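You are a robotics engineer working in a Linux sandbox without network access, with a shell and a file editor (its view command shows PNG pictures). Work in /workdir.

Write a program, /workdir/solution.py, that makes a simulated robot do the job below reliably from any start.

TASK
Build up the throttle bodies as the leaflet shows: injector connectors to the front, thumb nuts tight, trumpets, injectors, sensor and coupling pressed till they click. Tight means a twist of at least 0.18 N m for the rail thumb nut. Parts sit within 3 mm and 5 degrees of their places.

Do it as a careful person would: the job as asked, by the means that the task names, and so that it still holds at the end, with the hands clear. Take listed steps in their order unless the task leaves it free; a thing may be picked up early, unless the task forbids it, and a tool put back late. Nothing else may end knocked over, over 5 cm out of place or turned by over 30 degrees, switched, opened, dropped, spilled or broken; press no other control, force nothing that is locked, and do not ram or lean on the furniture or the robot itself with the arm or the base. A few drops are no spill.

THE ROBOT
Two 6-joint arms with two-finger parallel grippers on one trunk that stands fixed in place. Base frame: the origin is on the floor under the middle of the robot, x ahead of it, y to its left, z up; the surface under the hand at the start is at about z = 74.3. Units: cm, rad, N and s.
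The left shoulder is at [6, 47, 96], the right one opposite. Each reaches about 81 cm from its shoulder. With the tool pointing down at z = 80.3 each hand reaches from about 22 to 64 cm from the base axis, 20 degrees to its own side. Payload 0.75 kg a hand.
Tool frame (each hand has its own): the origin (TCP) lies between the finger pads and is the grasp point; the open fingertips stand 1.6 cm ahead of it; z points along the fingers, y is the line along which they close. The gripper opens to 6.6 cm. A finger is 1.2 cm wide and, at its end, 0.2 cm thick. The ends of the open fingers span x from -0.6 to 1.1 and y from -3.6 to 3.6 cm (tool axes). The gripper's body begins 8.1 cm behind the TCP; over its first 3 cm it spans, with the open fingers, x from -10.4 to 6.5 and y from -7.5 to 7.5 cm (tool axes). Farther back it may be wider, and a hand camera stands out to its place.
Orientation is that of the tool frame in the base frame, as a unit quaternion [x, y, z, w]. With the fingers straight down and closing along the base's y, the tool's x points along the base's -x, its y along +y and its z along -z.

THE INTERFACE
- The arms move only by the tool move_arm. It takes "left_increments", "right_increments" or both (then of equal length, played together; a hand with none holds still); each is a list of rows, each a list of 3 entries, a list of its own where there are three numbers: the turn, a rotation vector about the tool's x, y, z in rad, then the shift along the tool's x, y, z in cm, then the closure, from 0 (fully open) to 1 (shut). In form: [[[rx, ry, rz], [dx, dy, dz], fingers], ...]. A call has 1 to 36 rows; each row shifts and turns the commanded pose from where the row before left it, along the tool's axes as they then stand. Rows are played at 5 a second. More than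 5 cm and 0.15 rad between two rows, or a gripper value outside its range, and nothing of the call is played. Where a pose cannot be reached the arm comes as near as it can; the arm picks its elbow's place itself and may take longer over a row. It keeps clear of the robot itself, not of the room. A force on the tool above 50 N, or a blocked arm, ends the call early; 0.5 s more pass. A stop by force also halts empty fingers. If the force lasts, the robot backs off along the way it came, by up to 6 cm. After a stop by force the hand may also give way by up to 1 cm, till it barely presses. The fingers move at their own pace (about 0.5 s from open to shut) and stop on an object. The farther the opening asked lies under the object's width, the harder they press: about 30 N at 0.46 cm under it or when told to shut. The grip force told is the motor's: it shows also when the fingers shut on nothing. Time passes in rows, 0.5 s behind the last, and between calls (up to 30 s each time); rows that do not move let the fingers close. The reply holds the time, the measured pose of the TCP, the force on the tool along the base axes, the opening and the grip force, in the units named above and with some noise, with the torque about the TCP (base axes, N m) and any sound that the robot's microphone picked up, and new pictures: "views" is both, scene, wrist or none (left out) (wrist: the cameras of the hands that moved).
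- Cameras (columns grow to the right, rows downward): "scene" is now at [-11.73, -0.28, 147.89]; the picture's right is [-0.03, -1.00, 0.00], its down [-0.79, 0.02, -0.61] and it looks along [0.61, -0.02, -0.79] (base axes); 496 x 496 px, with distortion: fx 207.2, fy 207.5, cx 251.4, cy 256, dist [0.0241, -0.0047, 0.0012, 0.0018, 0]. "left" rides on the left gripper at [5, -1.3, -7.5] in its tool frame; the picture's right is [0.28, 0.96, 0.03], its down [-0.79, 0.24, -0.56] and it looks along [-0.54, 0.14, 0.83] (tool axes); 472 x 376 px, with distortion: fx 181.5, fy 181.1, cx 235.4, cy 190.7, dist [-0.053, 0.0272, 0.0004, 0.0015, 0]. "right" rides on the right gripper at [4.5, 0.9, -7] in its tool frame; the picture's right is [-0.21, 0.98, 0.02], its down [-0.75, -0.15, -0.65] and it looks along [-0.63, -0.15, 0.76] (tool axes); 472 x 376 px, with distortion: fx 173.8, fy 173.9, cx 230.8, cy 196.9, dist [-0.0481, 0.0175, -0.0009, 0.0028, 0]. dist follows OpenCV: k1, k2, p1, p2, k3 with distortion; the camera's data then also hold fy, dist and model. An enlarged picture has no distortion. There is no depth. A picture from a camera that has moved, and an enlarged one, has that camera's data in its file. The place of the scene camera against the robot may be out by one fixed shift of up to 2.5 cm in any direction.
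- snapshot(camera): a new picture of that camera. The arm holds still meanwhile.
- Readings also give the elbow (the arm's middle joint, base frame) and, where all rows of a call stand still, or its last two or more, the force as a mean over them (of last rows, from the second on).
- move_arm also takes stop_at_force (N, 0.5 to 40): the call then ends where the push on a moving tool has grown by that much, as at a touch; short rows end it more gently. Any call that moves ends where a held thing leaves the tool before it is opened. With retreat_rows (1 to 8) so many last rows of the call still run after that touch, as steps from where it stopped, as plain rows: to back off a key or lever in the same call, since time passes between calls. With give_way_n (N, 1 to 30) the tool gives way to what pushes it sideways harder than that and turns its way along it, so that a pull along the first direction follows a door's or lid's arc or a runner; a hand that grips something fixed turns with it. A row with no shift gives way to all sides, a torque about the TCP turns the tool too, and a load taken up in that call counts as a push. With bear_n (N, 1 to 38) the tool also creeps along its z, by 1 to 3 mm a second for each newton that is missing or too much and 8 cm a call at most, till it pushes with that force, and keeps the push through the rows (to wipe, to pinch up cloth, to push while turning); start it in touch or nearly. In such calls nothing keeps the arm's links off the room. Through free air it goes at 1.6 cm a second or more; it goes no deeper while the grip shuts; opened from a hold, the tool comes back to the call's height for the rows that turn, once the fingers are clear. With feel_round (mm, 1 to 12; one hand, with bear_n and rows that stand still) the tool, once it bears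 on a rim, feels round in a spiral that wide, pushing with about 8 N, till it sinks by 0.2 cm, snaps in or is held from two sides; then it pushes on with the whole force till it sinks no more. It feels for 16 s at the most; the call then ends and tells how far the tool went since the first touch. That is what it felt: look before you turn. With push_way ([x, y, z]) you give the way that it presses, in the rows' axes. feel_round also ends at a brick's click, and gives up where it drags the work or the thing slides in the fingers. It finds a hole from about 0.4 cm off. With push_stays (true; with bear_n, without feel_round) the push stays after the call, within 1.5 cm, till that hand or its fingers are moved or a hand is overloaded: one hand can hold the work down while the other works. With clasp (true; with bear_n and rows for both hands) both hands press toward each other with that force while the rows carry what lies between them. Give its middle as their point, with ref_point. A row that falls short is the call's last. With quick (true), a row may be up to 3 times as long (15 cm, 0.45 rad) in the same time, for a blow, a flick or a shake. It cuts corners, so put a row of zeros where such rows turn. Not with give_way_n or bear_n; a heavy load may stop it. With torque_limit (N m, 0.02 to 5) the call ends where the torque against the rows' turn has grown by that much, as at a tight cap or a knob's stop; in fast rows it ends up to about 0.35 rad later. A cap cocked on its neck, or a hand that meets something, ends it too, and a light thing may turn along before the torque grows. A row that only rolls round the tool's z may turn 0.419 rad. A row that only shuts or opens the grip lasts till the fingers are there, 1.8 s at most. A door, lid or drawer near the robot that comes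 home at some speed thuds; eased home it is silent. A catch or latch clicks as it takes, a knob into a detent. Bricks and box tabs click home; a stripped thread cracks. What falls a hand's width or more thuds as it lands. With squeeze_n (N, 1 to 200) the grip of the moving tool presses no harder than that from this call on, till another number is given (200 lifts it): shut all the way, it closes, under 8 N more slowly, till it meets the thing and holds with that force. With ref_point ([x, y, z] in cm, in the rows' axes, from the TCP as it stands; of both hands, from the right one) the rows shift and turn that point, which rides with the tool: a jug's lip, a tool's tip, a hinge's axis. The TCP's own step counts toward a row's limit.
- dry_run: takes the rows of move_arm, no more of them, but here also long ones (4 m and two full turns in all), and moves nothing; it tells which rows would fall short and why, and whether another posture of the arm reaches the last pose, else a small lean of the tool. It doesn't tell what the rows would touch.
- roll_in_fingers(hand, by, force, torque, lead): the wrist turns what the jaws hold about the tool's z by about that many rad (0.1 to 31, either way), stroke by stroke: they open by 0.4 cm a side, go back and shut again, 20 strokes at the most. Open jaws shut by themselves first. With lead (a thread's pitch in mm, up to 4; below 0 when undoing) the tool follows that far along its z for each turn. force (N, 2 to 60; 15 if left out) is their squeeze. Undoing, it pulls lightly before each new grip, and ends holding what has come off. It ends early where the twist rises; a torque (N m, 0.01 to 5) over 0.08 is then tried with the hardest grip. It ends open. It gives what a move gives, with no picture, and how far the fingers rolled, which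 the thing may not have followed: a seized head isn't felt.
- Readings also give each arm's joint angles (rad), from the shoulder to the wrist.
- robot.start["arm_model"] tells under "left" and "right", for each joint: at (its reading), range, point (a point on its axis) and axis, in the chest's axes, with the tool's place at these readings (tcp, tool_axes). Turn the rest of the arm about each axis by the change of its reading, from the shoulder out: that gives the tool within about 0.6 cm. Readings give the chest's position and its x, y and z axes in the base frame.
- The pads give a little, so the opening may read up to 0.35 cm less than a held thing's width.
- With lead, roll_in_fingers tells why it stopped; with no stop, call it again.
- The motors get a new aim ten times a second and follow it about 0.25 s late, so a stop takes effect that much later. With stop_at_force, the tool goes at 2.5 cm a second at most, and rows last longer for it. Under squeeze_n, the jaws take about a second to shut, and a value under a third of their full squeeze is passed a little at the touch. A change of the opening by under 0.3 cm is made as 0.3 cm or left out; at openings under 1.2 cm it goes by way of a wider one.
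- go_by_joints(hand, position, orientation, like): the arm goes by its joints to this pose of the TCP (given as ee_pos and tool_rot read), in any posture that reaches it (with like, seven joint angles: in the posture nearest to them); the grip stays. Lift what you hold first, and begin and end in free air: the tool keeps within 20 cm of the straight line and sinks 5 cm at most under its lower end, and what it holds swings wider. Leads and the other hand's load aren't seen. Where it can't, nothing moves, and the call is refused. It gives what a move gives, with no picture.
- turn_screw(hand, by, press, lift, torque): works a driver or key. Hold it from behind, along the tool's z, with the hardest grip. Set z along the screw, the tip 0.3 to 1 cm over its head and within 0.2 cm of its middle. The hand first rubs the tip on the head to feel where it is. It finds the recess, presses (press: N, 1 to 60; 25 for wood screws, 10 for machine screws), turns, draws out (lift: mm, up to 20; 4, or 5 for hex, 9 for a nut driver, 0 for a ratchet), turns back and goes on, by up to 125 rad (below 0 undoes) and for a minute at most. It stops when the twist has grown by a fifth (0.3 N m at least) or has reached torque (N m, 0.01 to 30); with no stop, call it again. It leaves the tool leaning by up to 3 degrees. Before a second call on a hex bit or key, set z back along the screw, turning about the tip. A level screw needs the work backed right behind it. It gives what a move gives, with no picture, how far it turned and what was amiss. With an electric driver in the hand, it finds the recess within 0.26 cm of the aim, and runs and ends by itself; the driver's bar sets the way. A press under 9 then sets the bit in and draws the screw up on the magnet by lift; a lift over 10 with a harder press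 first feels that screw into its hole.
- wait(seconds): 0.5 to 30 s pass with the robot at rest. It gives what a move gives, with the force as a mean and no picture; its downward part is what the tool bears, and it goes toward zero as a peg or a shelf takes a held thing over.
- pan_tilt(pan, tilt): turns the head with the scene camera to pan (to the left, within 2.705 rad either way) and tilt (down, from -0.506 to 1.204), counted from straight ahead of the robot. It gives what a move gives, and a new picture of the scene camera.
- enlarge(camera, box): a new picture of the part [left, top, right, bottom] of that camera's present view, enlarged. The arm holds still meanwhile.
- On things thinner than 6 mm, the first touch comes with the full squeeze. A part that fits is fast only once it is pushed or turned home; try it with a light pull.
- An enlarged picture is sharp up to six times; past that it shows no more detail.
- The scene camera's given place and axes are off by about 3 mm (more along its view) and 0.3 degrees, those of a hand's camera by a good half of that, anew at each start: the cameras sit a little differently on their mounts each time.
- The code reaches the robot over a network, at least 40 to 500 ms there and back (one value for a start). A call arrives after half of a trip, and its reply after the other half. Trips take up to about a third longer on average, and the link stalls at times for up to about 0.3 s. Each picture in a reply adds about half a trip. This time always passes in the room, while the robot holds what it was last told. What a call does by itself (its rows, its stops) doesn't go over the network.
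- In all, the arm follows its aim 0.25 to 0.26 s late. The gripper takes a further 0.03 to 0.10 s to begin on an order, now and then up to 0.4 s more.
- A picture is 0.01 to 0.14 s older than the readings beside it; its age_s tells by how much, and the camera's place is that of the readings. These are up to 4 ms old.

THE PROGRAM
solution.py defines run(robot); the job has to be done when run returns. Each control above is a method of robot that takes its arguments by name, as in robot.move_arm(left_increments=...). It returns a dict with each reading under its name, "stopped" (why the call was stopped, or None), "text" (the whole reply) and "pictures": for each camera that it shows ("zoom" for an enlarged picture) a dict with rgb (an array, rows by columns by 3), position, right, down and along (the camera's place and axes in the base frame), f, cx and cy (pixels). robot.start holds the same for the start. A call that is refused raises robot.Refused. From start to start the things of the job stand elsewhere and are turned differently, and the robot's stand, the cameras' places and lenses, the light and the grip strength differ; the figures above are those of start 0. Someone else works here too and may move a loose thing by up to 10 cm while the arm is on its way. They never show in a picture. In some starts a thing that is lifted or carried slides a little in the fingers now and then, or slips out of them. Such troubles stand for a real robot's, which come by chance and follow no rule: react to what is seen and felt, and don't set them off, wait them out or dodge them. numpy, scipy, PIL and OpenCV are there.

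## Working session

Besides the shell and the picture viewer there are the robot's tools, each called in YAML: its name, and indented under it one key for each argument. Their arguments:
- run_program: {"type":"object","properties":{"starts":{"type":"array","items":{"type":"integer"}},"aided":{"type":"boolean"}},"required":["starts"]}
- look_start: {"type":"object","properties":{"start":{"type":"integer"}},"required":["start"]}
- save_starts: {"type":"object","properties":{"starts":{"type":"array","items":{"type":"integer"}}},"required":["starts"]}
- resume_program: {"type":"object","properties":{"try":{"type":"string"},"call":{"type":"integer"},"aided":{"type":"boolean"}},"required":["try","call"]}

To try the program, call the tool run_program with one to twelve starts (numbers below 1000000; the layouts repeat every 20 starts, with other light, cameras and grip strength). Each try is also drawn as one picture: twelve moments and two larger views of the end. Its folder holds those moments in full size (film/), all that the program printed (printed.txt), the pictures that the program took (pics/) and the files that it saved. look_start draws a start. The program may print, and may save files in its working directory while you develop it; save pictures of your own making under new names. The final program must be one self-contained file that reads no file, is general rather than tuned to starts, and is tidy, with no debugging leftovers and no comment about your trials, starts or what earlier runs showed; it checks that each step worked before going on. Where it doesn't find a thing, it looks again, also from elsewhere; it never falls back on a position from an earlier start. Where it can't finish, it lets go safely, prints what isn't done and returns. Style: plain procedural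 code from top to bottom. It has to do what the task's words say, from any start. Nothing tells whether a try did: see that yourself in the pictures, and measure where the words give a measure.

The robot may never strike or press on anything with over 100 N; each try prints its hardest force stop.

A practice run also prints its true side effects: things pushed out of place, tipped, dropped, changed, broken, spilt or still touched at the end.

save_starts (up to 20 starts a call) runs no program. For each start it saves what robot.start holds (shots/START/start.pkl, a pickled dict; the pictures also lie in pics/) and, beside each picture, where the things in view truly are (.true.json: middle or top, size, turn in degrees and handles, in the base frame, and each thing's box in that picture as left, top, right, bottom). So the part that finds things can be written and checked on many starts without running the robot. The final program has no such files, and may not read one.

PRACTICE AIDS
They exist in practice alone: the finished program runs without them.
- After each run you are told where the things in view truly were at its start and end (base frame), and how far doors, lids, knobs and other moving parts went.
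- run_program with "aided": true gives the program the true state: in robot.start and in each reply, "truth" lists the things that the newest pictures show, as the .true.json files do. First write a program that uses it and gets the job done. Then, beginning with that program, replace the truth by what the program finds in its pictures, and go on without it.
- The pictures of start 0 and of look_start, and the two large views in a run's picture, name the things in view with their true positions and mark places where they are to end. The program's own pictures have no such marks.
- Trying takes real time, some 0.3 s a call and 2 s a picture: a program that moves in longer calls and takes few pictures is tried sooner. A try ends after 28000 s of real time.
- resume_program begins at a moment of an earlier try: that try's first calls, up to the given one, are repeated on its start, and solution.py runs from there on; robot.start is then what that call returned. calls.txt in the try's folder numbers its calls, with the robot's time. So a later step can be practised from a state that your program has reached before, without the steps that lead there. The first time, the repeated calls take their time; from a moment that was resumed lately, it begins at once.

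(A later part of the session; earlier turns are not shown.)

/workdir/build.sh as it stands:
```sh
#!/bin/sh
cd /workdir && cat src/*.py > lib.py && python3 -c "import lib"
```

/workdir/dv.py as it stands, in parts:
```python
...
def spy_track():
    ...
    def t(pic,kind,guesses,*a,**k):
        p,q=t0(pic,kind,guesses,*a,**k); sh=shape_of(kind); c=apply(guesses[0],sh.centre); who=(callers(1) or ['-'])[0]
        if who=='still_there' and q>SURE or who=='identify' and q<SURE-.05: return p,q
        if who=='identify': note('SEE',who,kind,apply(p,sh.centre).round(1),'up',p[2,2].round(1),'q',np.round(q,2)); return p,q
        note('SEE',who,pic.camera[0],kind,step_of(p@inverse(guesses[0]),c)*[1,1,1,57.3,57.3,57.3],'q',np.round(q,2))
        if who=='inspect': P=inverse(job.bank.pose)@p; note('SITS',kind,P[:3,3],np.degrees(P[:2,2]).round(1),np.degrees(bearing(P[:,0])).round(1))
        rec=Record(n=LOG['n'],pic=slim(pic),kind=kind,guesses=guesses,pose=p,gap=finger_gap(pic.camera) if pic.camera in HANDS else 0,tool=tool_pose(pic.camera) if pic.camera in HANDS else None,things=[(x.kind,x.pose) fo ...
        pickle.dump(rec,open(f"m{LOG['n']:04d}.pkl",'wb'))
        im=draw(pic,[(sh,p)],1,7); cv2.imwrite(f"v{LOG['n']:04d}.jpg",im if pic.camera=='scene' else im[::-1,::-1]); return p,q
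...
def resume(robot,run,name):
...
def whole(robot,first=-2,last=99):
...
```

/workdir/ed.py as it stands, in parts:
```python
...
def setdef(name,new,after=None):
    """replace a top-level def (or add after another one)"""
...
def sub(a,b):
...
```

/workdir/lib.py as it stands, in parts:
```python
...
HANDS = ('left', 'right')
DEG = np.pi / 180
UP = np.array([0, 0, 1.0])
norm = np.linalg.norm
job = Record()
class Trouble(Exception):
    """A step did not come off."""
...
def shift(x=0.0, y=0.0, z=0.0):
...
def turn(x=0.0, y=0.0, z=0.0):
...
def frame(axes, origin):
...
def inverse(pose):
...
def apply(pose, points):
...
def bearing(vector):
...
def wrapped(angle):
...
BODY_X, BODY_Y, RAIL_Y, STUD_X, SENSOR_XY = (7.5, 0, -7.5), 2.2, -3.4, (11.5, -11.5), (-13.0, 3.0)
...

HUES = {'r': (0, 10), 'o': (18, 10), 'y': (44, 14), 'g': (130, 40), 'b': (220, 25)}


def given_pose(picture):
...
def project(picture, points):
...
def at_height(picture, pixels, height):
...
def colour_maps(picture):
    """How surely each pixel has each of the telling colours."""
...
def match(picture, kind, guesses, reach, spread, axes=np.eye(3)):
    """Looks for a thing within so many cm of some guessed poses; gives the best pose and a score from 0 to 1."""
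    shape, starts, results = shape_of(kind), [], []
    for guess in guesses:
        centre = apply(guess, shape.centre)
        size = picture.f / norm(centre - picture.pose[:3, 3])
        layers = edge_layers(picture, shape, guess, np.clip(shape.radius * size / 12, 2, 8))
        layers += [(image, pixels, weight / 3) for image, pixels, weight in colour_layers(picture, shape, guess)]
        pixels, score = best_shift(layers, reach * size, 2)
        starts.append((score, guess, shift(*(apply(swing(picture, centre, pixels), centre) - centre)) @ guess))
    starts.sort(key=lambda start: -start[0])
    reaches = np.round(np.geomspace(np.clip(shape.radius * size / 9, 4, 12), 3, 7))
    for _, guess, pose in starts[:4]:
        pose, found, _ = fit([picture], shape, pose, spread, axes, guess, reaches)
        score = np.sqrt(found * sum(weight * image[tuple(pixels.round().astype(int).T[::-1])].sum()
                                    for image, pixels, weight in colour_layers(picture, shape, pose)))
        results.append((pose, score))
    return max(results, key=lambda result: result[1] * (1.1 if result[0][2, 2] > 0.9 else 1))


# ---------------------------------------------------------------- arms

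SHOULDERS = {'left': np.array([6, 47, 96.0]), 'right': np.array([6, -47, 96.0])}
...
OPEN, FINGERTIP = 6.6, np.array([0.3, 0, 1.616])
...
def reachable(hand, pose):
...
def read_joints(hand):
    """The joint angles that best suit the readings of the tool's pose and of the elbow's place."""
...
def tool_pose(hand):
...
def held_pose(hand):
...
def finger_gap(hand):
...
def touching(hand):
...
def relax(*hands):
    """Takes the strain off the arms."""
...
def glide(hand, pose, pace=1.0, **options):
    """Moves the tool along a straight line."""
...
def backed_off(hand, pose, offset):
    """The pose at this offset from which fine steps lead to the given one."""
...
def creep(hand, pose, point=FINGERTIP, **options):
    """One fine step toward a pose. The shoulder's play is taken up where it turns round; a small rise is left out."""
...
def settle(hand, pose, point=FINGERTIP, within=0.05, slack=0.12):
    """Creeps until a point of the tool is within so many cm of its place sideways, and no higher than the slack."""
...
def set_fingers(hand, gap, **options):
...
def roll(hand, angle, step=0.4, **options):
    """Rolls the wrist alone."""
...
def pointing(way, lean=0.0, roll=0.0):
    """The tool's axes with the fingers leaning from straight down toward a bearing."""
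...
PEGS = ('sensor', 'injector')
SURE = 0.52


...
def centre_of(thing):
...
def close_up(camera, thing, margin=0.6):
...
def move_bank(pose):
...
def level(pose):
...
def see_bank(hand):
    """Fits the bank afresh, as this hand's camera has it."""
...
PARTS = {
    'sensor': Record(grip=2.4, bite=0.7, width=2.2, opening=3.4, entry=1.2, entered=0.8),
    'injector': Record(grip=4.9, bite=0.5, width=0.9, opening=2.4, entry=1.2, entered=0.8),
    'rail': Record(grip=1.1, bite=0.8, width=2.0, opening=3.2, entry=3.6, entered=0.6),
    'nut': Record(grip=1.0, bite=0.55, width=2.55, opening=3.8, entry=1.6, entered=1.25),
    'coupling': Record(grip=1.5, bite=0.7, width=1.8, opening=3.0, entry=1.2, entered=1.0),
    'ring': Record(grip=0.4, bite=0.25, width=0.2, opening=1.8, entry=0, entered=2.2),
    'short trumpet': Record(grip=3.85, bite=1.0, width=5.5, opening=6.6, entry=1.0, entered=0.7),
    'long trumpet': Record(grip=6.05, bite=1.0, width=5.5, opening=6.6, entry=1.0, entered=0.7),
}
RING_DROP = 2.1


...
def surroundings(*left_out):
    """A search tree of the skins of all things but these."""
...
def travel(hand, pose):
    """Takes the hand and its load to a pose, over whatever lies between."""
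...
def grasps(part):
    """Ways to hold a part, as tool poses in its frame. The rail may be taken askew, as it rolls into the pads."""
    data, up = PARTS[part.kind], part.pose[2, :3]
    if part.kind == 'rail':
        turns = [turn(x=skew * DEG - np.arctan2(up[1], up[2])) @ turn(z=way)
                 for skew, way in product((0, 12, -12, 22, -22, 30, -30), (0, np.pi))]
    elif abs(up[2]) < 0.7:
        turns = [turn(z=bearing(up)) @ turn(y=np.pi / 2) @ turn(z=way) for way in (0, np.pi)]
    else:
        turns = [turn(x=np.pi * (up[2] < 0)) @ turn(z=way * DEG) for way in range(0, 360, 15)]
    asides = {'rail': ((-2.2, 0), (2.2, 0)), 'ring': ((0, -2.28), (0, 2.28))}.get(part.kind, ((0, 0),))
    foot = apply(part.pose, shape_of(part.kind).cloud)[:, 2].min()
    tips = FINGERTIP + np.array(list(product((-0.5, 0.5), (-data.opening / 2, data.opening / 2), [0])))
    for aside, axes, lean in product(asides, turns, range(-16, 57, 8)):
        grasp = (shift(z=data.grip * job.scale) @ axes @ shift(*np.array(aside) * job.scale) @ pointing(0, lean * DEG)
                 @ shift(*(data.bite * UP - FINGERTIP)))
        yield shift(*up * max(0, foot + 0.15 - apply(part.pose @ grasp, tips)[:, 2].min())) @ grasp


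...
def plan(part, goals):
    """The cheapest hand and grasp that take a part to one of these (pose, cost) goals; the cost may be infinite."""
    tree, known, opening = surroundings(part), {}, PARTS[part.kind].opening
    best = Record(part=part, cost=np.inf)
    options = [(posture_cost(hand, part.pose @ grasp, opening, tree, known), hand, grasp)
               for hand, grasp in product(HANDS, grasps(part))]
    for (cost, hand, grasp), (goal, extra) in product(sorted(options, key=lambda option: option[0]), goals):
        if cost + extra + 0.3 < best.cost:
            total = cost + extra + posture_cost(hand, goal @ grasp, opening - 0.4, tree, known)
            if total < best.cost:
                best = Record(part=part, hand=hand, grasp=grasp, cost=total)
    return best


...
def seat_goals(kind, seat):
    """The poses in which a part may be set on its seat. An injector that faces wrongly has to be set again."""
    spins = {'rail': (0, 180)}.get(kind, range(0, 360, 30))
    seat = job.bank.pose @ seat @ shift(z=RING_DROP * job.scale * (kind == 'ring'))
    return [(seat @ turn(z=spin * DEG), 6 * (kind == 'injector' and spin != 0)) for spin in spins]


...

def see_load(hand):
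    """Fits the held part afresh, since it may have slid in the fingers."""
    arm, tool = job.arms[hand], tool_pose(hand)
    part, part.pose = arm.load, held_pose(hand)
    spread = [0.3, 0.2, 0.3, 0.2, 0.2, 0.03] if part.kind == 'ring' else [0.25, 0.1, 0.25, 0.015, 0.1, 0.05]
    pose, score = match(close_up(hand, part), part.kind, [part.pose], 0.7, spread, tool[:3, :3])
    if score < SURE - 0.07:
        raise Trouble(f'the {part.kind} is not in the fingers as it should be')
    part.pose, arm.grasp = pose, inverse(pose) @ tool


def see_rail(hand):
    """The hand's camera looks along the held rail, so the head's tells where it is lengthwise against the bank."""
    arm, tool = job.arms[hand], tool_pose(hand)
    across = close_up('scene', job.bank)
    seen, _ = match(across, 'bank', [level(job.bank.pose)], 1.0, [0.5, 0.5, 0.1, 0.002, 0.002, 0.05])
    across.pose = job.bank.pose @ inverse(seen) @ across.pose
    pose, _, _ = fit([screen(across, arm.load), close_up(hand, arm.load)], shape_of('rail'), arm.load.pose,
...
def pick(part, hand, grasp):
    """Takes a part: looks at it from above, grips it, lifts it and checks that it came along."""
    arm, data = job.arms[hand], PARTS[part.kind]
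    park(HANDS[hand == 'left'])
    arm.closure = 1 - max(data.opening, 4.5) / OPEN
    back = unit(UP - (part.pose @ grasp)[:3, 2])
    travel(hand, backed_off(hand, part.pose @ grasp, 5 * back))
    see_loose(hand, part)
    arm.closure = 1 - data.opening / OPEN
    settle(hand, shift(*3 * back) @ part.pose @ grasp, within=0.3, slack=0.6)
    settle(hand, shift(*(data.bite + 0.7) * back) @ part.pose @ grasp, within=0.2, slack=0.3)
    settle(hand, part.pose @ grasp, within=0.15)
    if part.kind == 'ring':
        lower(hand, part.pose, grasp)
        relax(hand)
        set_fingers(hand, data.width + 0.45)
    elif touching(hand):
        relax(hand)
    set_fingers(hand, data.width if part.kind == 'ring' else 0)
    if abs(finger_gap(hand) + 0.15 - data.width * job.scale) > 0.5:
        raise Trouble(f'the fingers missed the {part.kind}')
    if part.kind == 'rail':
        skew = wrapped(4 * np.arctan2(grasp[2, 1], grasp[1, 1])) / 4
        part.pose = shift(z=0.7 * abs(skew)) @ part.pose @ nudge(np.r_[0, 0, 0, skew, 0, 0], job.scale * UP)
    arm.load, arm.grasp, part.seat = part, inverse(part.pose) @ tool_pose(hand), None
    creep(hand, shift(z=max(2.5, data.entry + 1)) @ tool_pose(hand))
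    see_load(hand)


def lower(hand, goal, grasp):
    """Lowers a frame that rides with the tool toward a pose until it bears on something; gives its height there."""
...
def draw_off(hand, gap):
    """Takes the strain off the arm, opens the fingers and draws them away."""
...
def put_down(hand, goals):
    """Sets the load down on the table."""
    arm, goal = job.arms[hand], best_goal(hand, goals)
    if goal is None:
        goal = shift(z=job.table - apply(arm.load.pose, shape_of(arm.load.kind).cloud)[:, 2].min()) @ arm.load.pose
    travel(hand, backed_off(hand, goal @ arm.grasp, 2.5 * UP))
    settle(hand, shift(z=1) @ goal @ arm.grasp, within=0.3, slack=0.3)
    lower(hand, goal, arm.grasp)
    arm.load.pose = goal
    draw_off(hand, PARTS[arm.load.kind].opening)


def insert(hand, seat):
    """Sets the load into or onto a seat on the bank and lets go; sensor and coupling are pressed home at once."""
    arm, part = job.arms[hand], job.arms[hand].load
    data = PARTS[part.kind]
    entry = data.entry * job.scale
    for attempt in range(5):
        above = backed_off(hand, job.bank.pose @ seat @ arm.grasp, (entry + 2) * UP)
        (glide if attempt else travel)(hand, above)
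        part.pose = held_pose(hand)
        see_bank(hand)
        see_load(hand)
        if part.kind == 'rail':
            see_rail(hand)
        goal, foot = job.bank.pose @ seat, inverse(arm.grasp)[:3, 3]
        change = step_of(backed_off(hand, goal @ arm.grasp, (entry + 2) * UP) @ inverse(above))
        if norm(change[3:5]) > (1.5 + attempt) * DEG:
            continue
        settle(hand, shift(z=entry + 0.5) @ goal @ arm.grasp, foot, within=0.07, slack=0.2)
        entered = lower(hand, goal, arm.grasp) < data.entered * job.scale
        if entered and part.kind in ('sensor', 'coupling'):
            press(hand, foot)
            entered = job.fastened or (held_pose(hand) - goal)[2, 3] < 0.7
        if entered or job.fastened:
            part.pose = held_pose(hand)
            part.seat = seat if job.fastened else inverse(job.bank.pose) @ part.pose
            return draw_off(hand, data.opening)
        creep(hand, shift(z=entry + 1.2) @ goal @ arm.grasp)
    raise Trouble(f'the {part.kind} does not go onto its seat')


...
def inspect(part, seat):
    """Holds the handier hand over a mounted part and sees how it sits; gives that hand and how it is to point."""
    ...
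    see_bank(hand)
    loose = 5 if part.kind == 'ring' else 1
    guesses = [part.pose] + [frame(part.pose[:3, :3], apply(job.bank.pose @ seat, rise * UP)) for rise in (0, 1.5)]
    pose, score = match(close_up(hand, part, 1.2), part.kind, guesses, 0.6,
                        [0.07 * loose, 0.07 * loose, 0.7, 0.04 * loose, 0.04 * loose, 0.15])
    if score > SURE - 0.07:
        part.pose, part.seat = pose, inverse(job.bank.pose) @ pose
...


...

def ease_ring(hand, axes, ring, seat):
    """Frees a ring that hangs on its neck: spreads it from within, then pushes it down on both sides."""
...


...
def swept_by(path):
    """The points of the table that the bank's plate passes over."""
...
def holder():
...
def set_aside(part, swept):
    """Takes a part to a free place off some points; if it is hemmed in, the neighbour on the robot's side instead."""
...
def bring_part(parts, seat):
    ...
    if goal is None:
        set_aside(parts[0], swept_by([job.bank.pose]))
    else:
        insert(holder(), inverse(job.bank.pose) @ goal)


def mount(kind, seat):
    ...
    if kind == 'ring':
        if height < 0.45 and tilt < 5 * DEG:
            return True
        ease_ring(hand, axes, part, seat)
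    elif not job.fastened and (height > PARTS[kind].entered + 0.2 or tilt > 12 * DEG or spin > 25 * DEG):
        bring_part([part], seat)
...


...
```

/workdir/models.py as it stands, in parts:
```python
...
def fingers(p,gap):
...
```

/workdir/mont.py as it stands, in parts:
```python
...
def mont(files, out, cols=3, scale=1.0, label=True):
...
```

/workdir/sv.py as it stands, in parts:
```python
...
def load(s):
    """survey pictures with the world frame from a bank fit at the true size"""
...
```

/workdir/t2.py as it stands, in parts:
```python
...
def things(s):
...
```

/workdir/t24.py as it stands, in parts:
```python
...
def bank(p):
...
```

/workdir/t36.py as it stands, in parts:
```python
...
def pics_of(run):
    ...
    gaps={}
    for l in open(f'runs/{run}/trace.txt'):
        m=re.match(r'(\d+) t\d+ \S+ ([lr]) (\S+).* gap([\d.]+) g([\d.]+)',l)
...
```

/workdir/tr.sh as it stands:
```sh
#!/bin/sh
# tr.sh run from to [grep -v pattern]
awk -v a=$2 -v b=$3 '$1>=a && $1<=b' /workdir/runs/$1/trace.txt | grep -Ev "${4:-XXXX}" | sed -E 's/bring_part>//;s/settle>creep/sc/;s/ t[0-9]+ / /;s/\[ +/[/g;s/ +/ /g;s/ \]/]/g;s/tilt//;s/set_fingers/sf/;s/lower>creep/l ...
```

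View /workdir/tmp/a.png

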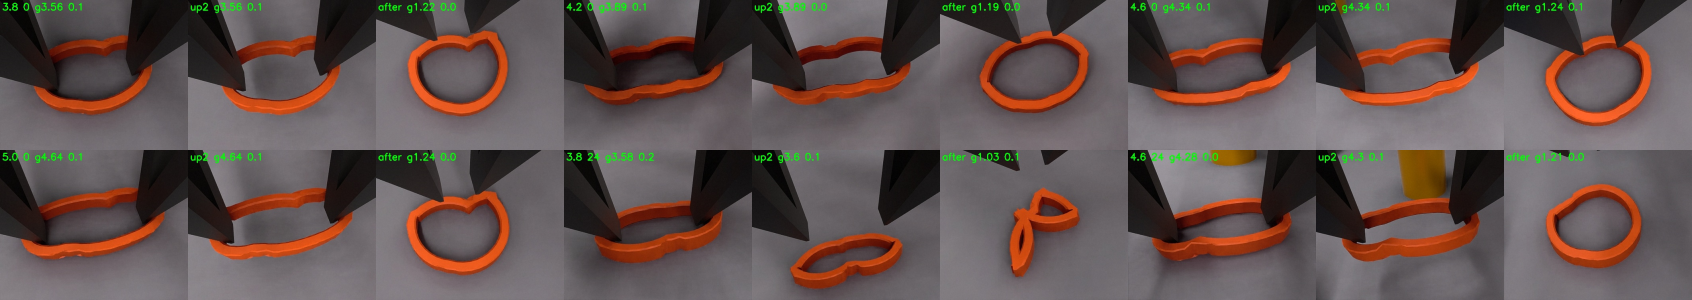

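```bash
cd /workdir && cp -r src old/src_ctx5 && grep -n "ring" src/e_calibrate.py | grep -v bearing; python3 - <<'E'
from ed import *
sub("""'ring': Record(grip=0.4, bite=0.25, width=0.2, opening=1.8, entry=0, entered=2.2),""","""'ring': Record(grip=0.4, bite=0.25, width=4.6, opening=0.9, entry=1.7, entered=0.4),""")
sub("RING_DROP = 2.1\n","")
sub("""    seat = job.bank.pose @ seat @ shift(z=RING_DROP * job.scale * (kind == 'ring'))
""","""    seat = job.bank.pose @ seat @ shift(z=2.4 * (kind == 'ring'))
""")
sub("""    asides = {'rail': ((-2.2, 0), (2.2, 0)), 'ring': ((0, -2.28), (0, 2.28))}.get(part.kind, ((0, 0),))
""","""    asides = (-2.2, 2.2) if part.kind == 'rail' else (0,)
""")
sub("""        grasp = (shift(z=data.grip * job.scale) @ axes @ shift(*np.array(aside) * job.scale) @ pointing(0, lean * DEG)
""","""        grasp = (shift(z=data.grip * job.scale) @ axes @ shift(x=aside * job.scale) @ pointing(0, lean * DEG)
""")
sub("""    tree, known, opening = surroundings(part), {}, PARTS[part.kind].opening
""","""    tree, known, opening = surroundings(part), {}, max(PARTS[part.kind].opening, PARTS[part.kind].width)
""")
setdef('rubber','''
def rubber(picture, height):
    """The rings' colour in a picture, as points a millimetre apart on a level of this height."""
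    middle = at_height(picture, np.array(picture.rgb.shape[1::-1]) / 2, height)
    points = middle + np.mgrid[-8:8:0.1, -8:8:0.1, 0:1].T[0]
    x, y = project(picture, points).T.astype(np.float32)
    mask = cv2.remap(colour_maps(picture)['o'], x.T, y.T, cv2.INTER_LINEAR) > 0.5
    _, labels = cv2.connectedComponents(cv2.dilate(cv2.erode(mask.astype(np.uint8), np.ones((3, 3))), np.ones((5, 5))))
    return [points[mask & (labels == label)] for label in range(1, labels.max() + 1)]


def match_limp(picture, place, reach):
    """Looks for a ring that is out of round, by its colour and size alone; gives its pose, or None."""
    for points in sorted(rubber(picture, place[2] + 0.4), key=lambda points: norm(points.mean(0) - place)):
        middle, sides, _ = cv2.minAreaRect(points[:, :2].astype(np.float32))
        if 400 < len(points) < 1600 and 4 < max(sides) < 7.5 and min(sides) > 2 and norm(middle - place[:2]) < reach:
            return shift(*middle, place[2])
    return None
''',after='swing')
sub("""        results.append((pose, score))
""","""        results.append((pose, score))
    limp = match_limp(picture, guesses[0][:3, 3], reach + 1) if kind == 'ring' else None
    if limp is not None:
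        results.append((limp, SURE + 0.02))
""")
sub("""SURE = 0.52
""","")
sub("""'b': (220, 25)}
""","""'b': (220, 25)}
SURE = 0.52
""")
setdef('rubber','''
def rubber(picture, place):
    """The patches of the rings' colour round a place, each as points a millimetre apart on its level."""
    points = place + np.mgrid[-7:7:0.1, -7:7:0.1, 0:1].T[0]
    pixels = project(picture, points).astype(np.float32)
    mask = (cv2.remap(colour_maps(picture)['o'], pixels, None, cv2.INTER_LINEAR) > 0.5).astype(np.uint8)
    count, labels = cv2.connectedComponents(cv2.dilate(cv2.erode(mask, np.ones((3, 3))), np.ones((7, 7))))
    return [points[mask * labels == label] for label in range(1, count)]
''')
setdef('see_load','''
def see_load(hand):
    """Fits the held part afresh, since it may have slid in the fingers. A ring has to show outside both of them."""
    arm, tool = job.arms[hand], tool_pose(hand)
    part, part.pose = arm.load, held_pose(hand)
    if part.kind == 'ring':
        points = np.vstack([np.zeros((0, 3))] + rubber(close_up(hand, part, 1.5), centre_of(part)))
        ends = apply(tool, [(1, side * (finger_gap(hand) / 2 + 0.5), 1.3) for side in (1, -1)])
        pose, held = part.pose, all(np.sum(norm((points - end)[:, :2], axis=1) < 0.6) > 10 for end in ends)
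    else:
        pose, score = match(close_up(hand, part), part.kind, [part.pose], 0.7, [0.25, 0.1, 0.25, 0.015, 0.1, 0.05],
                            tool[:3, :3])
        held = score > SURE - 0.07
    if not held:
        raise Trouble(f'the {part.kind} is not in the fingers as it should be')
    part.pose, arm.grasp = pose, inverse(pose) @ tool
''')
sub("""        lower(hand, part.pose, grasp)
        relax(hand)
        set_fingers(hand, data.width + 0.45)
    elif touching(hand):
        relax(hand)
    set_fingers(hand, data.width if part.kind == 'ring' else 0)
""","""        lower(hand, part.pose, grasp)
        part.pose = tool_pose(hand) @ inverse(grasp)
    if part.kind == 'ring' or touching(hand):
        relax(hand)
    set_fingers(hand, data.width * job.scale if part.kind == 'ring' else 0)
""")
sub("creep(hand, shift(z=max(2.5, data.entry + 1)) @ tool_pose(hand))","creep(hand, shift(z=4 if part.kind == 'ring' else max(2.5, data.entry + 1)) @ tool_pose(hand))")
sub("""    settle(hand, shift(z=1) @ goal @ arm.grasp, within=0.3, slack=0.3)
    lower(hand, goal, arm.grasp)
""","""    settle(hand, shift(z=0.9) @ goal @ arm.grasp, within=0.3, slack=0.3)
    if arm.load.kind != 'ring':
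        lower(hand, goal, arm.grasp)
""")
setdef('ease_ring','''
def over_neck(hand, seat, spin=0.0):
    """The tool's pose that has the wrist's axis in line with a neck and the fingertips level with its rim."""
    rim = apply(job.bank.pose @ seat, PARTS['ring'].entry * job.scale * UP)
    return shift(*rim) @ pointing(bearing(rim - SHOULDERS[hand]), 0, spin) @ shift(z=-FINGERTIP[2])


def sweep_ring(hand, ring, seat):
    """Works a ring over its neck as a tyre lever would: the fingertips go round the rim inside it."""
    arm = job.arms[hand]
    if arm.load:
        travel(hand, backed_off(hand, over_neck(hand, seat), 4 * UP))
        see_bank(hand)
        see_load(hand)
    else:
        arm.closure = 1 - PARTS['ring'].opening / OPEN
        inside = shift(*np.clip(centre_of(ring) - over_neck(hand, seat)[:3, 3], -1.5, 1.5)[:2]) @ over_neck(hand, seat)
        glide(hand, backed_off(hand, inside, 3 * UP))
        settle(hand, shift(z=1.6) @ inside, within=0.3, slack=0.3)
        settle(hand, shift(z=0.5) @ inside, within=0.3)
    pose = over_neck(hand, seat)
    if arm.load:
        settle(hand, shift(z=1.5) @ pose, within=0.1, slack=0.3)
    settle(hand, shift(z=0.5) @ pose, within=0.07)
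    arm.load, ring.seat = None, seat
    set_fingers(hand, 3.1 * job.scale)
    lower(hand, pose, np.eye(4))
    relax(hand)
    for angle in (-2.6, 5.2, -2.6):
        roll(hand, angle, step=0.3)
    draw_off(hand, 2.4)
    move_bank(job.bank.pose)


def push_ring(hand, ring, seat):
    """Pushes a ring that hangs on its neck down at its high and its low side."""
    spin = wrapped(2 * (bearing(over_neck(hand, seat)[:, 1]) - bearing(ring.pose[:, 2]))) / 2
    pose = over_neck(hand, seat, spin) @ shift(x=-FINGERTIP[0])
    job.arms[hand].closure = 1 - 4.3 * job.scale / OPEN
    glide(hand, backed_off(hand, pose, 3 * UP))
    settle(hand, shift(z=1) @ pose, within=0.08, slack=0.3)
    lower(hand, shift(z=-0.3) @ pose, np.eye(4))
    draw_off(hand, 4.3 * job.scale)
''')
sub("""        set_aside(parts[0], swept_by([job.bank.pose]))
    else:
""","""        set_aside(parts[0], swept_by([job.bank.pose]))
    elif kind == 'ring':
        sweep_ring(holder(), job.arms[holder()].load, seat)
    else:
""")
sub("""        if height < 0.45 and tilt < 5 * DEG:
            return True
        ease_ring(hand, axes, part, seat)
""","""        highest = height + 2.2 * np.sin(tilt)
        if highest < 0.5:
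            return True
        (push_ring if highest < 1.5 else sweep_ring)(hand, part, seat)
""")
sub("""    guesses = [part.pose] + [frame(part.pose[:3, :3], apply(job.bank.pose @ seat, rise * UP)) for rise in (0, 1.5)]
""","""    guesses = [frame(part.pose[:3, :3], apply(job.bank.pose @ seat, rise * UP)) for rise in (1.6, 0.8, 0)] + [part.pose]
""")
E
./build.sh; python3 - <<'E'
import sys; sys.path.insert(0,'/workdir')
from sv import *
o,T,q=load(102); job.scale=.97; job.bank=Record(kind='bank',pose=shift(35,0,74.3)@turn(z=-np.pi/2),seat=np.eye(4))
for x in BODY_X:
    for h in HANDS:
        P=over_neck(h,shift(*np.array([x,BODY_Y,6.3])*.97)); print(x,h,reachable(h,P),reachable(h,shift(z=4)@P),norm(apply(P,(0,0,-20))-SHOULDERS[h]).round(1))
E
```

```text
7.5 left False False 63.0
7.5 right True True 51.1
0 left True True 56.9
0 right True True 56.9
-7.5 left True True 51.1
-7.5 right False False 63.0
```

```bash
cd /workdir && python3 - <<'E'
from ed import *
setdef('sweep_ring','''
def sweep_ring(hand, ring, seat):
    """Works a ring over its neck as a tyre lever would: the fingertips go round the rim inside it."""
    pose = over_neck(hand, seat)
    inside = shift(*np.clip(centre_of(ring) - apply(pose, FINGERTIP), -1.5, 1.5)[:2]) @ pose
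    job.arms[hand].closure = 1 - PARTS['ring'].opening / OPEN
    glide(hand, backed_off(hand, inside, 3 * UP))
    settle(hand, shift(z=1.6) @ inside, within=0.2, slack=0.3)
    settle(hand, shift(z=0.55) @ inside, within=0.3)
    settle(hand, shift(z=0.45) @ pose, within=0.07)
    set_fingers(hand, 3.1 * job.scale)
    lower(hand, pose, np.eye(4))
    relax(hand)
    for angle in (-2.4, 2.4, 0):
        roll(hand, angle - read_joints(hand)[5], step=0.3)
    draw_off(hand, 2.4)
''')
sub("""    elif kind == 'ring':
        sweep_ring(holder(), job.arms[holder()].load, seat)
""","")
sub("""    seat = job.bank.pose @ seat @ shift(z=2.4 * (kind == 'ring'))
""","""    seat = job.bank.pose @ seat @ shift(z=NECK * job.scale * (kind == 'ring'))
""")
sub("entry=1.7, entered=0.4),","entry=0, entered=0),")
sub("""entry=1.0, entered=0.7),
}
""","""entry=1.0, entered=0.7),
}
NECK = 1.7
""")
sub("PARTS['ring'].entry * job.scale","NECK * job.scale")
sub("""        entered = lower(hand, goal, arm.grasp) < data.entered * job.scale
""","""        entered = part.kind == 'ring' or lower(hand, goal, arm.grasp) < data.entered * job.scale
""")
E
./build.sh; cat > solution.py <<'E'
import sys; sys.path.insert(0,'/workdir')
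from dv import *
def run(robot):
    robot=resume(robot,'033_start115','-2'); whole(robot,-1,-1); whole(robot,8,10)
E
cat > vm.py <<'E'
import cv2,sys
from mont import mont
# vm.py kind who,who scale cols run[:from:to]...
ims=[]; kind,who,sc,cols=sys.argv[1:5]
for a in sys.argv[5:]:
  run,lo,hi=(a.split(':')+[0,99999])[:3]
  for l in open(f'runs/{run}/trace.txt'):
    w=l.split()
    if w[1]=='SEE' and w[2]!='identify' and int(lo)<=int(w[0])<=int(hi) and kind in(w[4],w[5],'-') and (who=='-' or w[2] in who.split(',')):
        im=cv2.resize(cv2.imread(f'runs/{run}/v{int(w[0]):04d}.jpg'),None,fx=float(sc),fy=float(sc),interpolation=cv2.INTER_AREA); cv2.putText(im,f'{run[-3:]} {w[0]} {w[2][-5:]} {w[-1]}',(2,12),0,.42,(0,255,255)); ims.append(im)
print(len(ims)); mont(ims,'tmp/a.png',int(cols))
E
```

```text
(no output)
```

resume_program:
  try: "033_start115"
  call: 54

```text
start 115: the program ran to its end; ended at 358 s after 163 calls; force stops 0; side effects: none; picture: runs/036_start115/film.png
truly, at the start (base frame, cm): trumpet seal ring middle [30.8, -3.3, 74.6]; trumpet seal ring middle [54.2, -26.4, 74.6]; trumpet seal ring middle [52.7, -47.2, 74.6]; fuel rail middle [59.9, 11.9, 75.8], turned -80.0 degrees; short intake trumpet middle [65.6, -38.4, 76.1], turned 103.0 degrees; green injector middle [52.8, 37.8, 77.4], turned -84.0 degrees; long intake trumpet middle [64.6, -26.0, 77.2], turned 95.0 degrees; green injector middle [53.3, 33.4, 77.4], turned -84.0 degrees; short intake trumpet middle [50.7, -18.2, 76.1], turned 111.0 degrees; green injector middle [53.8, 28.9, 77.4], turned -84.0 degrees; air pressure sensor middle [52.9, 42.3, 76.8], turned -84.0 degrees; fuel coupling middle [33.0, 26.6, 75.9], turned 76.0 degrees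; rail thumb nut middle [44.5, 28.3, 75.0], turned -133.0 degrees; rail thumb nut middle [33.0, 40.4, 75.0], turned 114.0 degrees; throttle body bank middle [49.3, 5.2, 79.1], turned -64.0 degrees
truly, at the end (base frame, cm): trumpet seal ring middle [37.7, 5.5, 81.4]; trumpet seal ring middle [37.8, -8.2, 80.4]; trumpet seal ring middle [37.6, -1.4, 81.3]; fuel rail middle [59.9, 11.9, 75.8], turned -80.0 degrees; short intake trumpet middle [65.6, -38.4, 76.1], turned 103.0 degrees; green injector middle [52.8, 37.8, 77.4], turned -84.0 degrees; long intake trumpet middle [64.6, -26.0, 77.2], turned 95.0 degrees; green injector middle [53.3, 33.4, 77.4], turned -84.0 degrees; short intake trumpet middle [50.7, -18.2, 76.1], turned 111.0 degrees; green injector middle [53.8, 28.9, 77.4], turned -84.0 degrees; air pressure sensor middle [52.9, 42.3, 76.8], turned -84.0 degrees; fuel coupling middle [33.0, 26.6, 75.9], turned 76.0 degrees; rail thumb nut middle [44.5, 28.3, 75.0], turned -133.0 degrees; rail thumb nut middle [33.0, 40.4, 75.0], turned 114.0 degrees
done 132 real 108 cpu 11
done 217 real 239 cpu 17
```

```bash
cd /workdir && rm -f tmp/a.png; python3 vm.py ring see_loose,see_load,inspect .42 9 036_start115; grep -h "MARK\|PRINT\|EVENT\|SITS" runs/036_start115/trace.txt | cut -c1-110 | head -40
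```

```text
7
132 MARK -1
156 SITS ring [-6.69  2.17  5.98] [ 6.6 -8.9] 59.6
156 MARK 8
186 SITS ring [-0.03  1.8   5.79] [ 7.8 -3.2] 150.1
186 MARK 9
215 SITS ring [7.06 1.8  6.22] [-1.9 -1.4] 59.8
215 MARK 10
```

View /workdir/tmp/a.png

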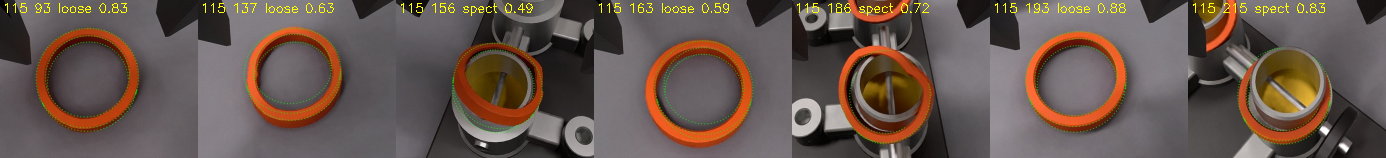

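```bash
cd /workdir && python3 - <<'E'
from ed import *
import t2
print([(round(t2.things(s)['throttle body bank'][0]['size'][0]/30,3),t2.things(s)['trumpet seal ring'][0]['size']) for s in (0,1,2,3,4,5,15)])
sub("""    loose = 5 if part.kind == 'ring' else 1
    guesses = [frame(part.pose[:3, :3], apply(job.bank.pose @ seat, rise * UP)) for rise in (1.6, 0.8, 0)] + [part.pose]
    pose, score = match(close_up(hand, part, 1.2), part.kind, guesses, 0.6,
                        [0.07 * loose, 0.07 * loose, 0.7, 0.04 * loose, 0.04 * loose, 0.15])
""","""    picture, home = close_up(hand, part, 1.2), job.bank.pose @ seat
    guesses = [frame(part.pose[:3, :3], apply(home, rise * UP)) for rise in (1.6, 0.8, 0)] + [part.pose]
    pose, score = match(picture, part.kind, guesses, 0.6, [0.07, 0.07, 0.7, 0.04, 0.04, 0.15])
    if part.kind == 'ring':
        rim = apply(home, NECK * job.scale * UP)
        for points in rubber(picture, rim):
            if np.sum(norm(points - rim, axis=1) < 1.75 * job.scale) > 8:
                pose, score = shift(*(points.min(0) + points.max(0)) / 2), 1
""")
sub("""        if highest < 0.5:
            return True
        (push_ring if highest < 1.5 else sweep_ring)(hand, part, seat)
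""","""        if highest < 0.5:
            return True
        (push_ring if highest < 1.45 else sweep_ring)(hand, part, seat)
""")
E
./build.sh; cat > solution.py <<'E'
import sys; sys.path.insert(0,'/workdir')
from dv import *
def run(robot):
    robot=resume(robot,'036_start115','10'); whole(robot,8,13)
E
```

```text
Traceback (most recent call last):
  File "<stdin>", line 3, in <module>
KeyError: 'size'
```

resume_program:
  try: "036_start115"
  call: 215

```text
start 115: the program ran to its end; ended at 742 s after 235 calls; force stops 0; side effects: none; picture: runs/037_start115/film.png
truly, at the start (base frame, cm): trumpet seal ring middle [30.8, -3.3, 74.6]; trumpet seal ring middle [54.2, -26.4, 74.6]; trumpet seal ring middle [52.7, -47.2, 74.6]; fuel rail middle [59.9, 11.9, 75.8], turned -80.0 degrees; short intake trumpet middle [65.6, -38.4, 76.1], turned 103.0 degrees; green injector middle [52.8, 37.8, 77.4], turned -84.0 degrees; long intake trumpet middle [64.6, -26.0, 77.2], turned 95.0 degrees; green injector middle [53.3, 33.4, 77.4], turned -84.0 degrees; short intake trumpet middle [50.7, -18.2, 76.1], turned 111.0 degrees; green injector middle [53.8, 28.9, 77.4], turned -84.0 degrees; air pressure sensor middle [52.9, 42.3, 76.8], turned -84.0 degrees; fuel coupling middle [33.0, 26.6, 75.9], turned 76.0 degrees; rail thumb nut middle [44.5, 28.3, 75.0], turned -133.0 degrees; rail thumb nut middle [33.0, 40.4, 75.0], turned 114.0 degrees; throttle body bank middle [49.3, 5.2, 79.1], turned -64.0 degrees
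truly, at the end (base frame, cm): trumpet seal ring middle [38.0, 5.9, 80.4]; trumpet seal ring middle [37.8, -8.2, 80.4]; trumpet seal ring middle [38.1, -0.8, 81.0]; fuel rail middle [59.9, 11.9, 75.8], turned -80.0 degrees; short intake trumpet middle [37.9, 6.0, 82.7], turned 163.0 degrees; green injector middle [52.8, 37.8, 77.4], turned -84.0 degrees; long intake trumpet middle [38.0, -1.1, 83.7], turned 121.0 degrees; green injector middle [53.3, 33.4, 77.4], turned -84.0 degrees; short intake trumpet middle [38.1, -8.2, 82.7], turned 169.0 degrees; green injector middle [53.8, 28.9, 77.4], turned -84.0 degrees; air pressure sensor middle [52.9, 42.3, 76.8], turned -84.0 degrees; fuel coupling middle [33.0, 26.6, 75.9], turned 76.0 degrees; rail thumb nut middle [44.5, 28.3, 75.0], turned -133.0 degrees; rail thumb nut middle [33.0, 40.4, 75.0], turned 114.0 degrees
321 Trying again: the long trumpet is not where it was
done 450 real 639 cpu 37
```

```bash
cd /workdir && rm -f tmp/a.png; python3 vm.py - inspect .42 9 037_start115; grep -h "MARK\|PRINT\|EVENT\|SITS" runs/037_start115/trace.txt | cut -c1-110 | head -40
```

```text
8
220 SITS ring [-6.8   2.35  6.21] [-18.1 -11.9] -2.1
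236 SITS ring [-6.99  1.92  6.35] [-12.3   3.2] 0.1
251 SITS ring [-6.94  2.11  6.05] [-3.   5.1] -0.1
251 MARK 8
256 SITS ring [0.12 2.04 6.15] [ 2.3 -2.1] 0.0
256 MARK 9
259 SITS ring [7.06 1.77 6.2 ] [-2.2 -1.5] -0.0
259 MARK 10
299 SITS short trumpet [-7.1   2.07  7.  ] [0. 1.] 150.2
306 EVENT move_arm {'heard': 'snap'} 
310 MARK 11
321 PRINT Trying again: the long trumpet is not where it was
374 SITS long trumpet [-0.16  2.12  6.98] [-0.2  0.3] 119.9
387 EVENT move_arm {'heard': 'snap'} 
391 MARK 12
435 SITS short trumpet [7.05 2.05 7.05] [-0.2  0.6] 150.1
444 EVENT move_arm {'heard': 'snap'} 
448 MARK 13
```

View /workdir/tmp/a.png

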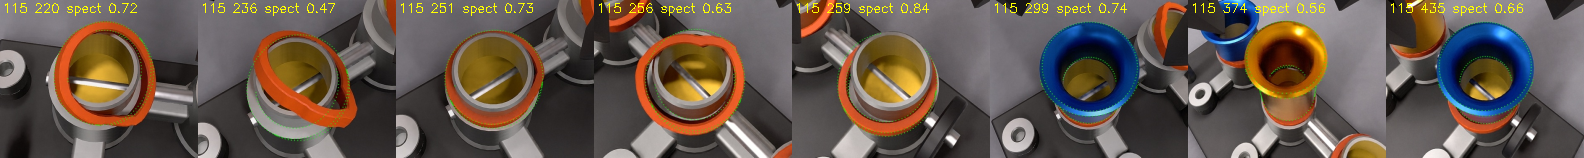

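```bash
cd /workdir && python3 - <<'E'
from ed import *
sub("""    loose = 5 if part.kind == 'ring' else 1
    guesses = [frame(part.pose[:3, :3], apply(job.bank.pose @ seat, rise * UP)) for rise in (1.6, 0.8, 0)] + [part.pose]
    pose, score = match(close_up(hand, part, 1.2), part.kind, guesses, 0.6,
                        [0.07 * loose, 0.07 * loose, 0.7, 0.04 * loose, 0.04 * loose, 0.15])
""","""    picture, home = close_up(hand, part, 1.2), job.bank.pose @ seat
    guesses = [frame(part.pose[:3, :3], apply(home, rise * UP)) for rise in (1.6, 0.8, 0)] + [part.pose]
    pose, score = match(picture, part.kind, guesses, 0.6, [0.07, 0.07, 0.7, 0.04, 0.04, 0.15])
    if part.kind == 'ring':
        rim = apply(home, NECK * job.scale * UP)
        for points in rubber(picture, rim):
            if np.sum(norm(points - rim, axis=1) < 1.75 * job.scale) > 8:
                pose, score = shift(*(points.min(0) + points.max(0)) / 2), 1
""")
sub("highest < 1.5 else","highest < 1.45 else")
E
./build.sh; cat > solution.py <<'E'
import sys; sys.path.insert(0,'/workdir')
from dv import *
def run(robot):
    robot=resume(robot,'036_start115','10'); whole(robot,8,10)
E
grep "SEE.*trumpet" runs/037_start115/trace.txt | cut -c1-110
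```

```text
270 SEE see_loose r short trumpet [-0.66 -0.13  0.22 -0.45  0.77 -0.13] q 0.88
279 SEE see_load r short trumpet [ 0.04 -0.05  0.4   0.19  0.52 -0.31] q 0.68
282 SEE see_load r short trumpet [ 0.    0.01  0.01 -0.12  0.03  0.04] q 0.68
299 SEE inspect l short trumpet [ 0.04  0.08 -1.18 -1.25  1.48  0.28] q 0.74
321 SEE see_loose r long trumpet [ 0.38 -1.46 -0.41 84.73  8.38  9.14] q 0.1
337 SEE identify long trumpet [ 63.8 -34.1  76.9] up 1.0 q 0.71
339 SEE see_loose r long trumpet [-0.66 -0.1   0.2  -0.57  0.92 -0.01] q 0.71
348 SEE see_load r long trumpet [-0.08  0.01  0.08  0.03 -0.38  0.11] q 0.68
351 SEE see_load r long trumpet [-0.05  0.06 -0.07  1.81 -1.1  -0.62] q 0.58
354 SEE see_load r long trumpet [ 0.05 -0.02  0.12 -0.08 -0.32  0.39] q 0.58
374 SEE inspect r long trumpet [ 0.06  0.18 -1.2  -0.41  0.24  0.02] q 0.56
402 SEE see_loose r short trumpet [-0.57  0.15  0.22 -0.68  0.51  0.26] q 0.9
412 SEE see_load r short trumpet [ 0.04 -0.11  0.18 -1.8   2.34  0.17] q 0.66
415 SEE see_load r short trumpet [-0.03 -0.04  0.14  0.04  0.05 -0.02] q 0.65
435 SEE inspect r short trumpet [ 0.    0.02 -1.12 -0.59  1.04  0.1 ] q 0.66
```

resume_program:
  try: "036_start115"
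  call: 215

```text
start 115: the program ran to its end; ended at 469 s after 62 calls; force stops 0; side effects: none; picture: runs/038_start115/film.png
truly, at the start (base frame, cm): trumpet seal ring middle [30.8, -3.3, 74.6]; trumpet seal ring middle [54.2, -26.4, 74.6]; trumpet seal ring middle [52.7, -47.2, 74.6]; fuel rail middle [59.9, 11.9, 75.8], turned -80.0 degrees; short intake trumpet middle [65.6, -38.4, 76.1], turned 103.0 degrees; green injector middle [52.8, 37.8, 77.4], turned -84.0 degrees; long intake trumpet middle [64.6, -26.0, 77.2], turned 95.0 degrees; green injector middle [53.3, 33.4, 77.4], turned -84.0 degrees; short intake trumpet middle [50.7, -18.2, 76.1], turned 111.0 degrees; green injector middle [53.8, 28.9, 77.4], turned -84.0 degrees; air pressure sensor middle [52.9, 42.3, 76.8], turned -84.0 degrees; fuel coupling middle [33.0, 26.6, 75.9], turned 76.0 degrees; rail thumb nut middle [44.5, 28.3, 75.0], turned -133.0 degrees; rail thumb nut middle [33.0, 40.4, 75.0], turned 114.0 degrees; throttle body bank middle [49.3, 5.2, 79.1], turned -64.0 degrees
truly, at the end (base frame, cm): trumpet seal ring middle [38.0, 6.1, 80.4]; trumpet seal ring middle [37.8, -8.2, 80.4]; trumpet seal ring middle [37.8, -1.2, 80.4]; fuel rail middle [59.9, 11.9, 75.8], turned -80.0 degrees; short intake trumpet middle [65.6, -38.4, 76.1], turned 103.0 degrees; green injector middle [52.8, 37.8, 77.4], turned -84.0 degrees; long intake trumpet middle [64.6, -26.0, 77.2], turned 95.0 degrees; green injector middle [53.3, 33.4, 77.4], turned -84.0 degrees; short intake trumpet middle [50.7, -18.2, 76.1], turned 111.0 degrees; green injector middle [53.8, 28.9, 77.4], turned -84.0 degrees; air pressure sensor middle [52.9, 42.3, 76.8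], turned -84.0 degrees; fuel coupling middle [33.0, 26.6, 75.9], turned 76.0 degrees; rail thumb nut middle [44.5, 28.3, 75.0], turned -133.0 degrees; rail thumb nut middle [33.0, 40.4, 75.0], turned 114.0 degrees
done 277 real 135 cpu 3
```

```bash
cd /workdir && rm -f tmp/a.png; python3 vm.py - inspect,see_loose,see_load .42 9 038_start115 037_start115:315:365; grep -h "MARK\|PRINT\|EVENT\|SITS" runs/038_start115/trace.txt | cut -c1-110 | head -40; ./tr.sh 038_start115 221 240 | cut -c1-110
```

```text
10
220 SITS ring [-6.78  2.07  6.72] [-3.2 -1.8] -0.2
245 SITS ring [-7.22  2.07  6.1 ] [3.1 2.2] 89.9
245 MARK 8
250 SITS ring [0.13 2.02 6.12] [ 0.5 -0.1] -0.1
272 SITS ring [-0.05  1.92  5.26] [-0.2 -1.2] 89.7
272 MARK 9
275 SITS ring [7.06 1.79 6.18] [-1.2 -1.2] 0.2
275 MARK 10
221 sweep_ring>glide l - p[-6.58 1.9 10.8] [1.2 1.2] yaw-142.8 F[-3 3 2] gap0.85 g0.1 T0.01 
222 sweep_ring>sc l - p[-6.69 1.9 9.1] [0.1 0.7] yaw-142.8 F[-2 4 2] gap0.85 g0.1 T0.01 
223 sweep_ring>sc l - p[-6.69 1.92 8.12] [-0.3 0.4] yaw-142.8 F[-4 3 1] gap0.85 g0.1 T0.04 
224 sweep_ring>sc l - p[-7.06 2.03 7.94] [-0.6 -0.3] yaw-142.8 F[-1 0 1] gap0.85 g0.1 T-0.02 
225 sweep_ring>sc l - p[-7.37 1.88 7.85] [-1.3 -0.6] yaw-142.8 F[-4 6 1] gap0.85 g0.1 T0.02 
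226 sweep_ring>sc l - p[-7.44 1.86 7.72] [-1.6 -1.] yaw-142.8 F[-6 7 0] gap0.85 g0.1 T-0.04 
227 sweep_ring>sc l - p[-7.41 1.94 7.74] [-1.6 -0.7] yaw-142.4 F[-3 4 2] gap0.85 g0.1 T0.01 
228 sweep_ring>sc l - p[-7.36 1.94 7.7] [-1.6 -0.7] yaw-142.2 F[-7 9 0] gap0.85 g0.0 T-0.03 
229 sweep_ring>sc l - p[-7.17 1.86 7.76] [-1.6 -0.4] yaw-142.5 F[-1 0 -4] gap0.85 g0.0 T0.02 
230 sweep_ring>sc l - p[-7.17 1.86 7.76] [-1.6 -0.4] yaw-142.5 F[3 -5 -3] gap0.85 g0.1 T0.0 
231 sweep_ring>sc l - p[-7.17 1.85 7.76] [-1.5 -0.8] yaw-143.0 F[4 -5 -2] gap0.85 g0.1 T-0.02 
232 sweep_ring>sf l - p[-7.17 1.86 7.77] [-1.6 -0.4] yaw-143.0 F[-2 3 0] gap2.95 g0.0 T-0.01 
233 sweep_ring>lo l - p[-7.44 1.7 7.42] [-1.4 -1.1] yaw-142.8 F[2 -3 2] gap2.95 g0.1 T-0.02 
234 sweep_ring>lo l - p[-7.43 1.71 7.42] [-1.5 -1.3] yaw-142.8 F[-9 9 6] gap2.95 g0.2 T-0.04 
235 sweep_ring>lo l - p[-7.36 1.8 7.41] [-1.6 -0.8] yaw-142.9 F[-9 12 13] gap2.95 g0.4 T-0.12 
236 sweep_ring>relax l - p[-7.35 1.72 7.53] [-1.9 -0.6] yaw-142.8 F[-4 5 -1] gap2.95 g0.0 T0.02 
237 sweep_ring>roll l - p[-6.66 1.97 7.64] [-1.5 -0.8] yaw-7.7 F[2 -3 0] gap2.95 g0.1 T-0.02 
238 sweep_ring>roll l - p[-6.88 2.26 7.56] [-1.5 -0.6] yaw78.9 F[4 -5 0] gap2.95 g0.0 T0.02 
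239 sweep_ring>roll l - p[-7.31 1.65 7.48] [-1.7 -0.9] yaw-144.5 F[0 0 -1] gap2.95 g0.0 T-0.02 
240 sweep_ring>draw_off>relax l - p[-7.31 1.65 7.48] [-1.7 -0.9] yaw-144.5 F[0 1 0] gap2.95 g0.1 T-0.01 
```

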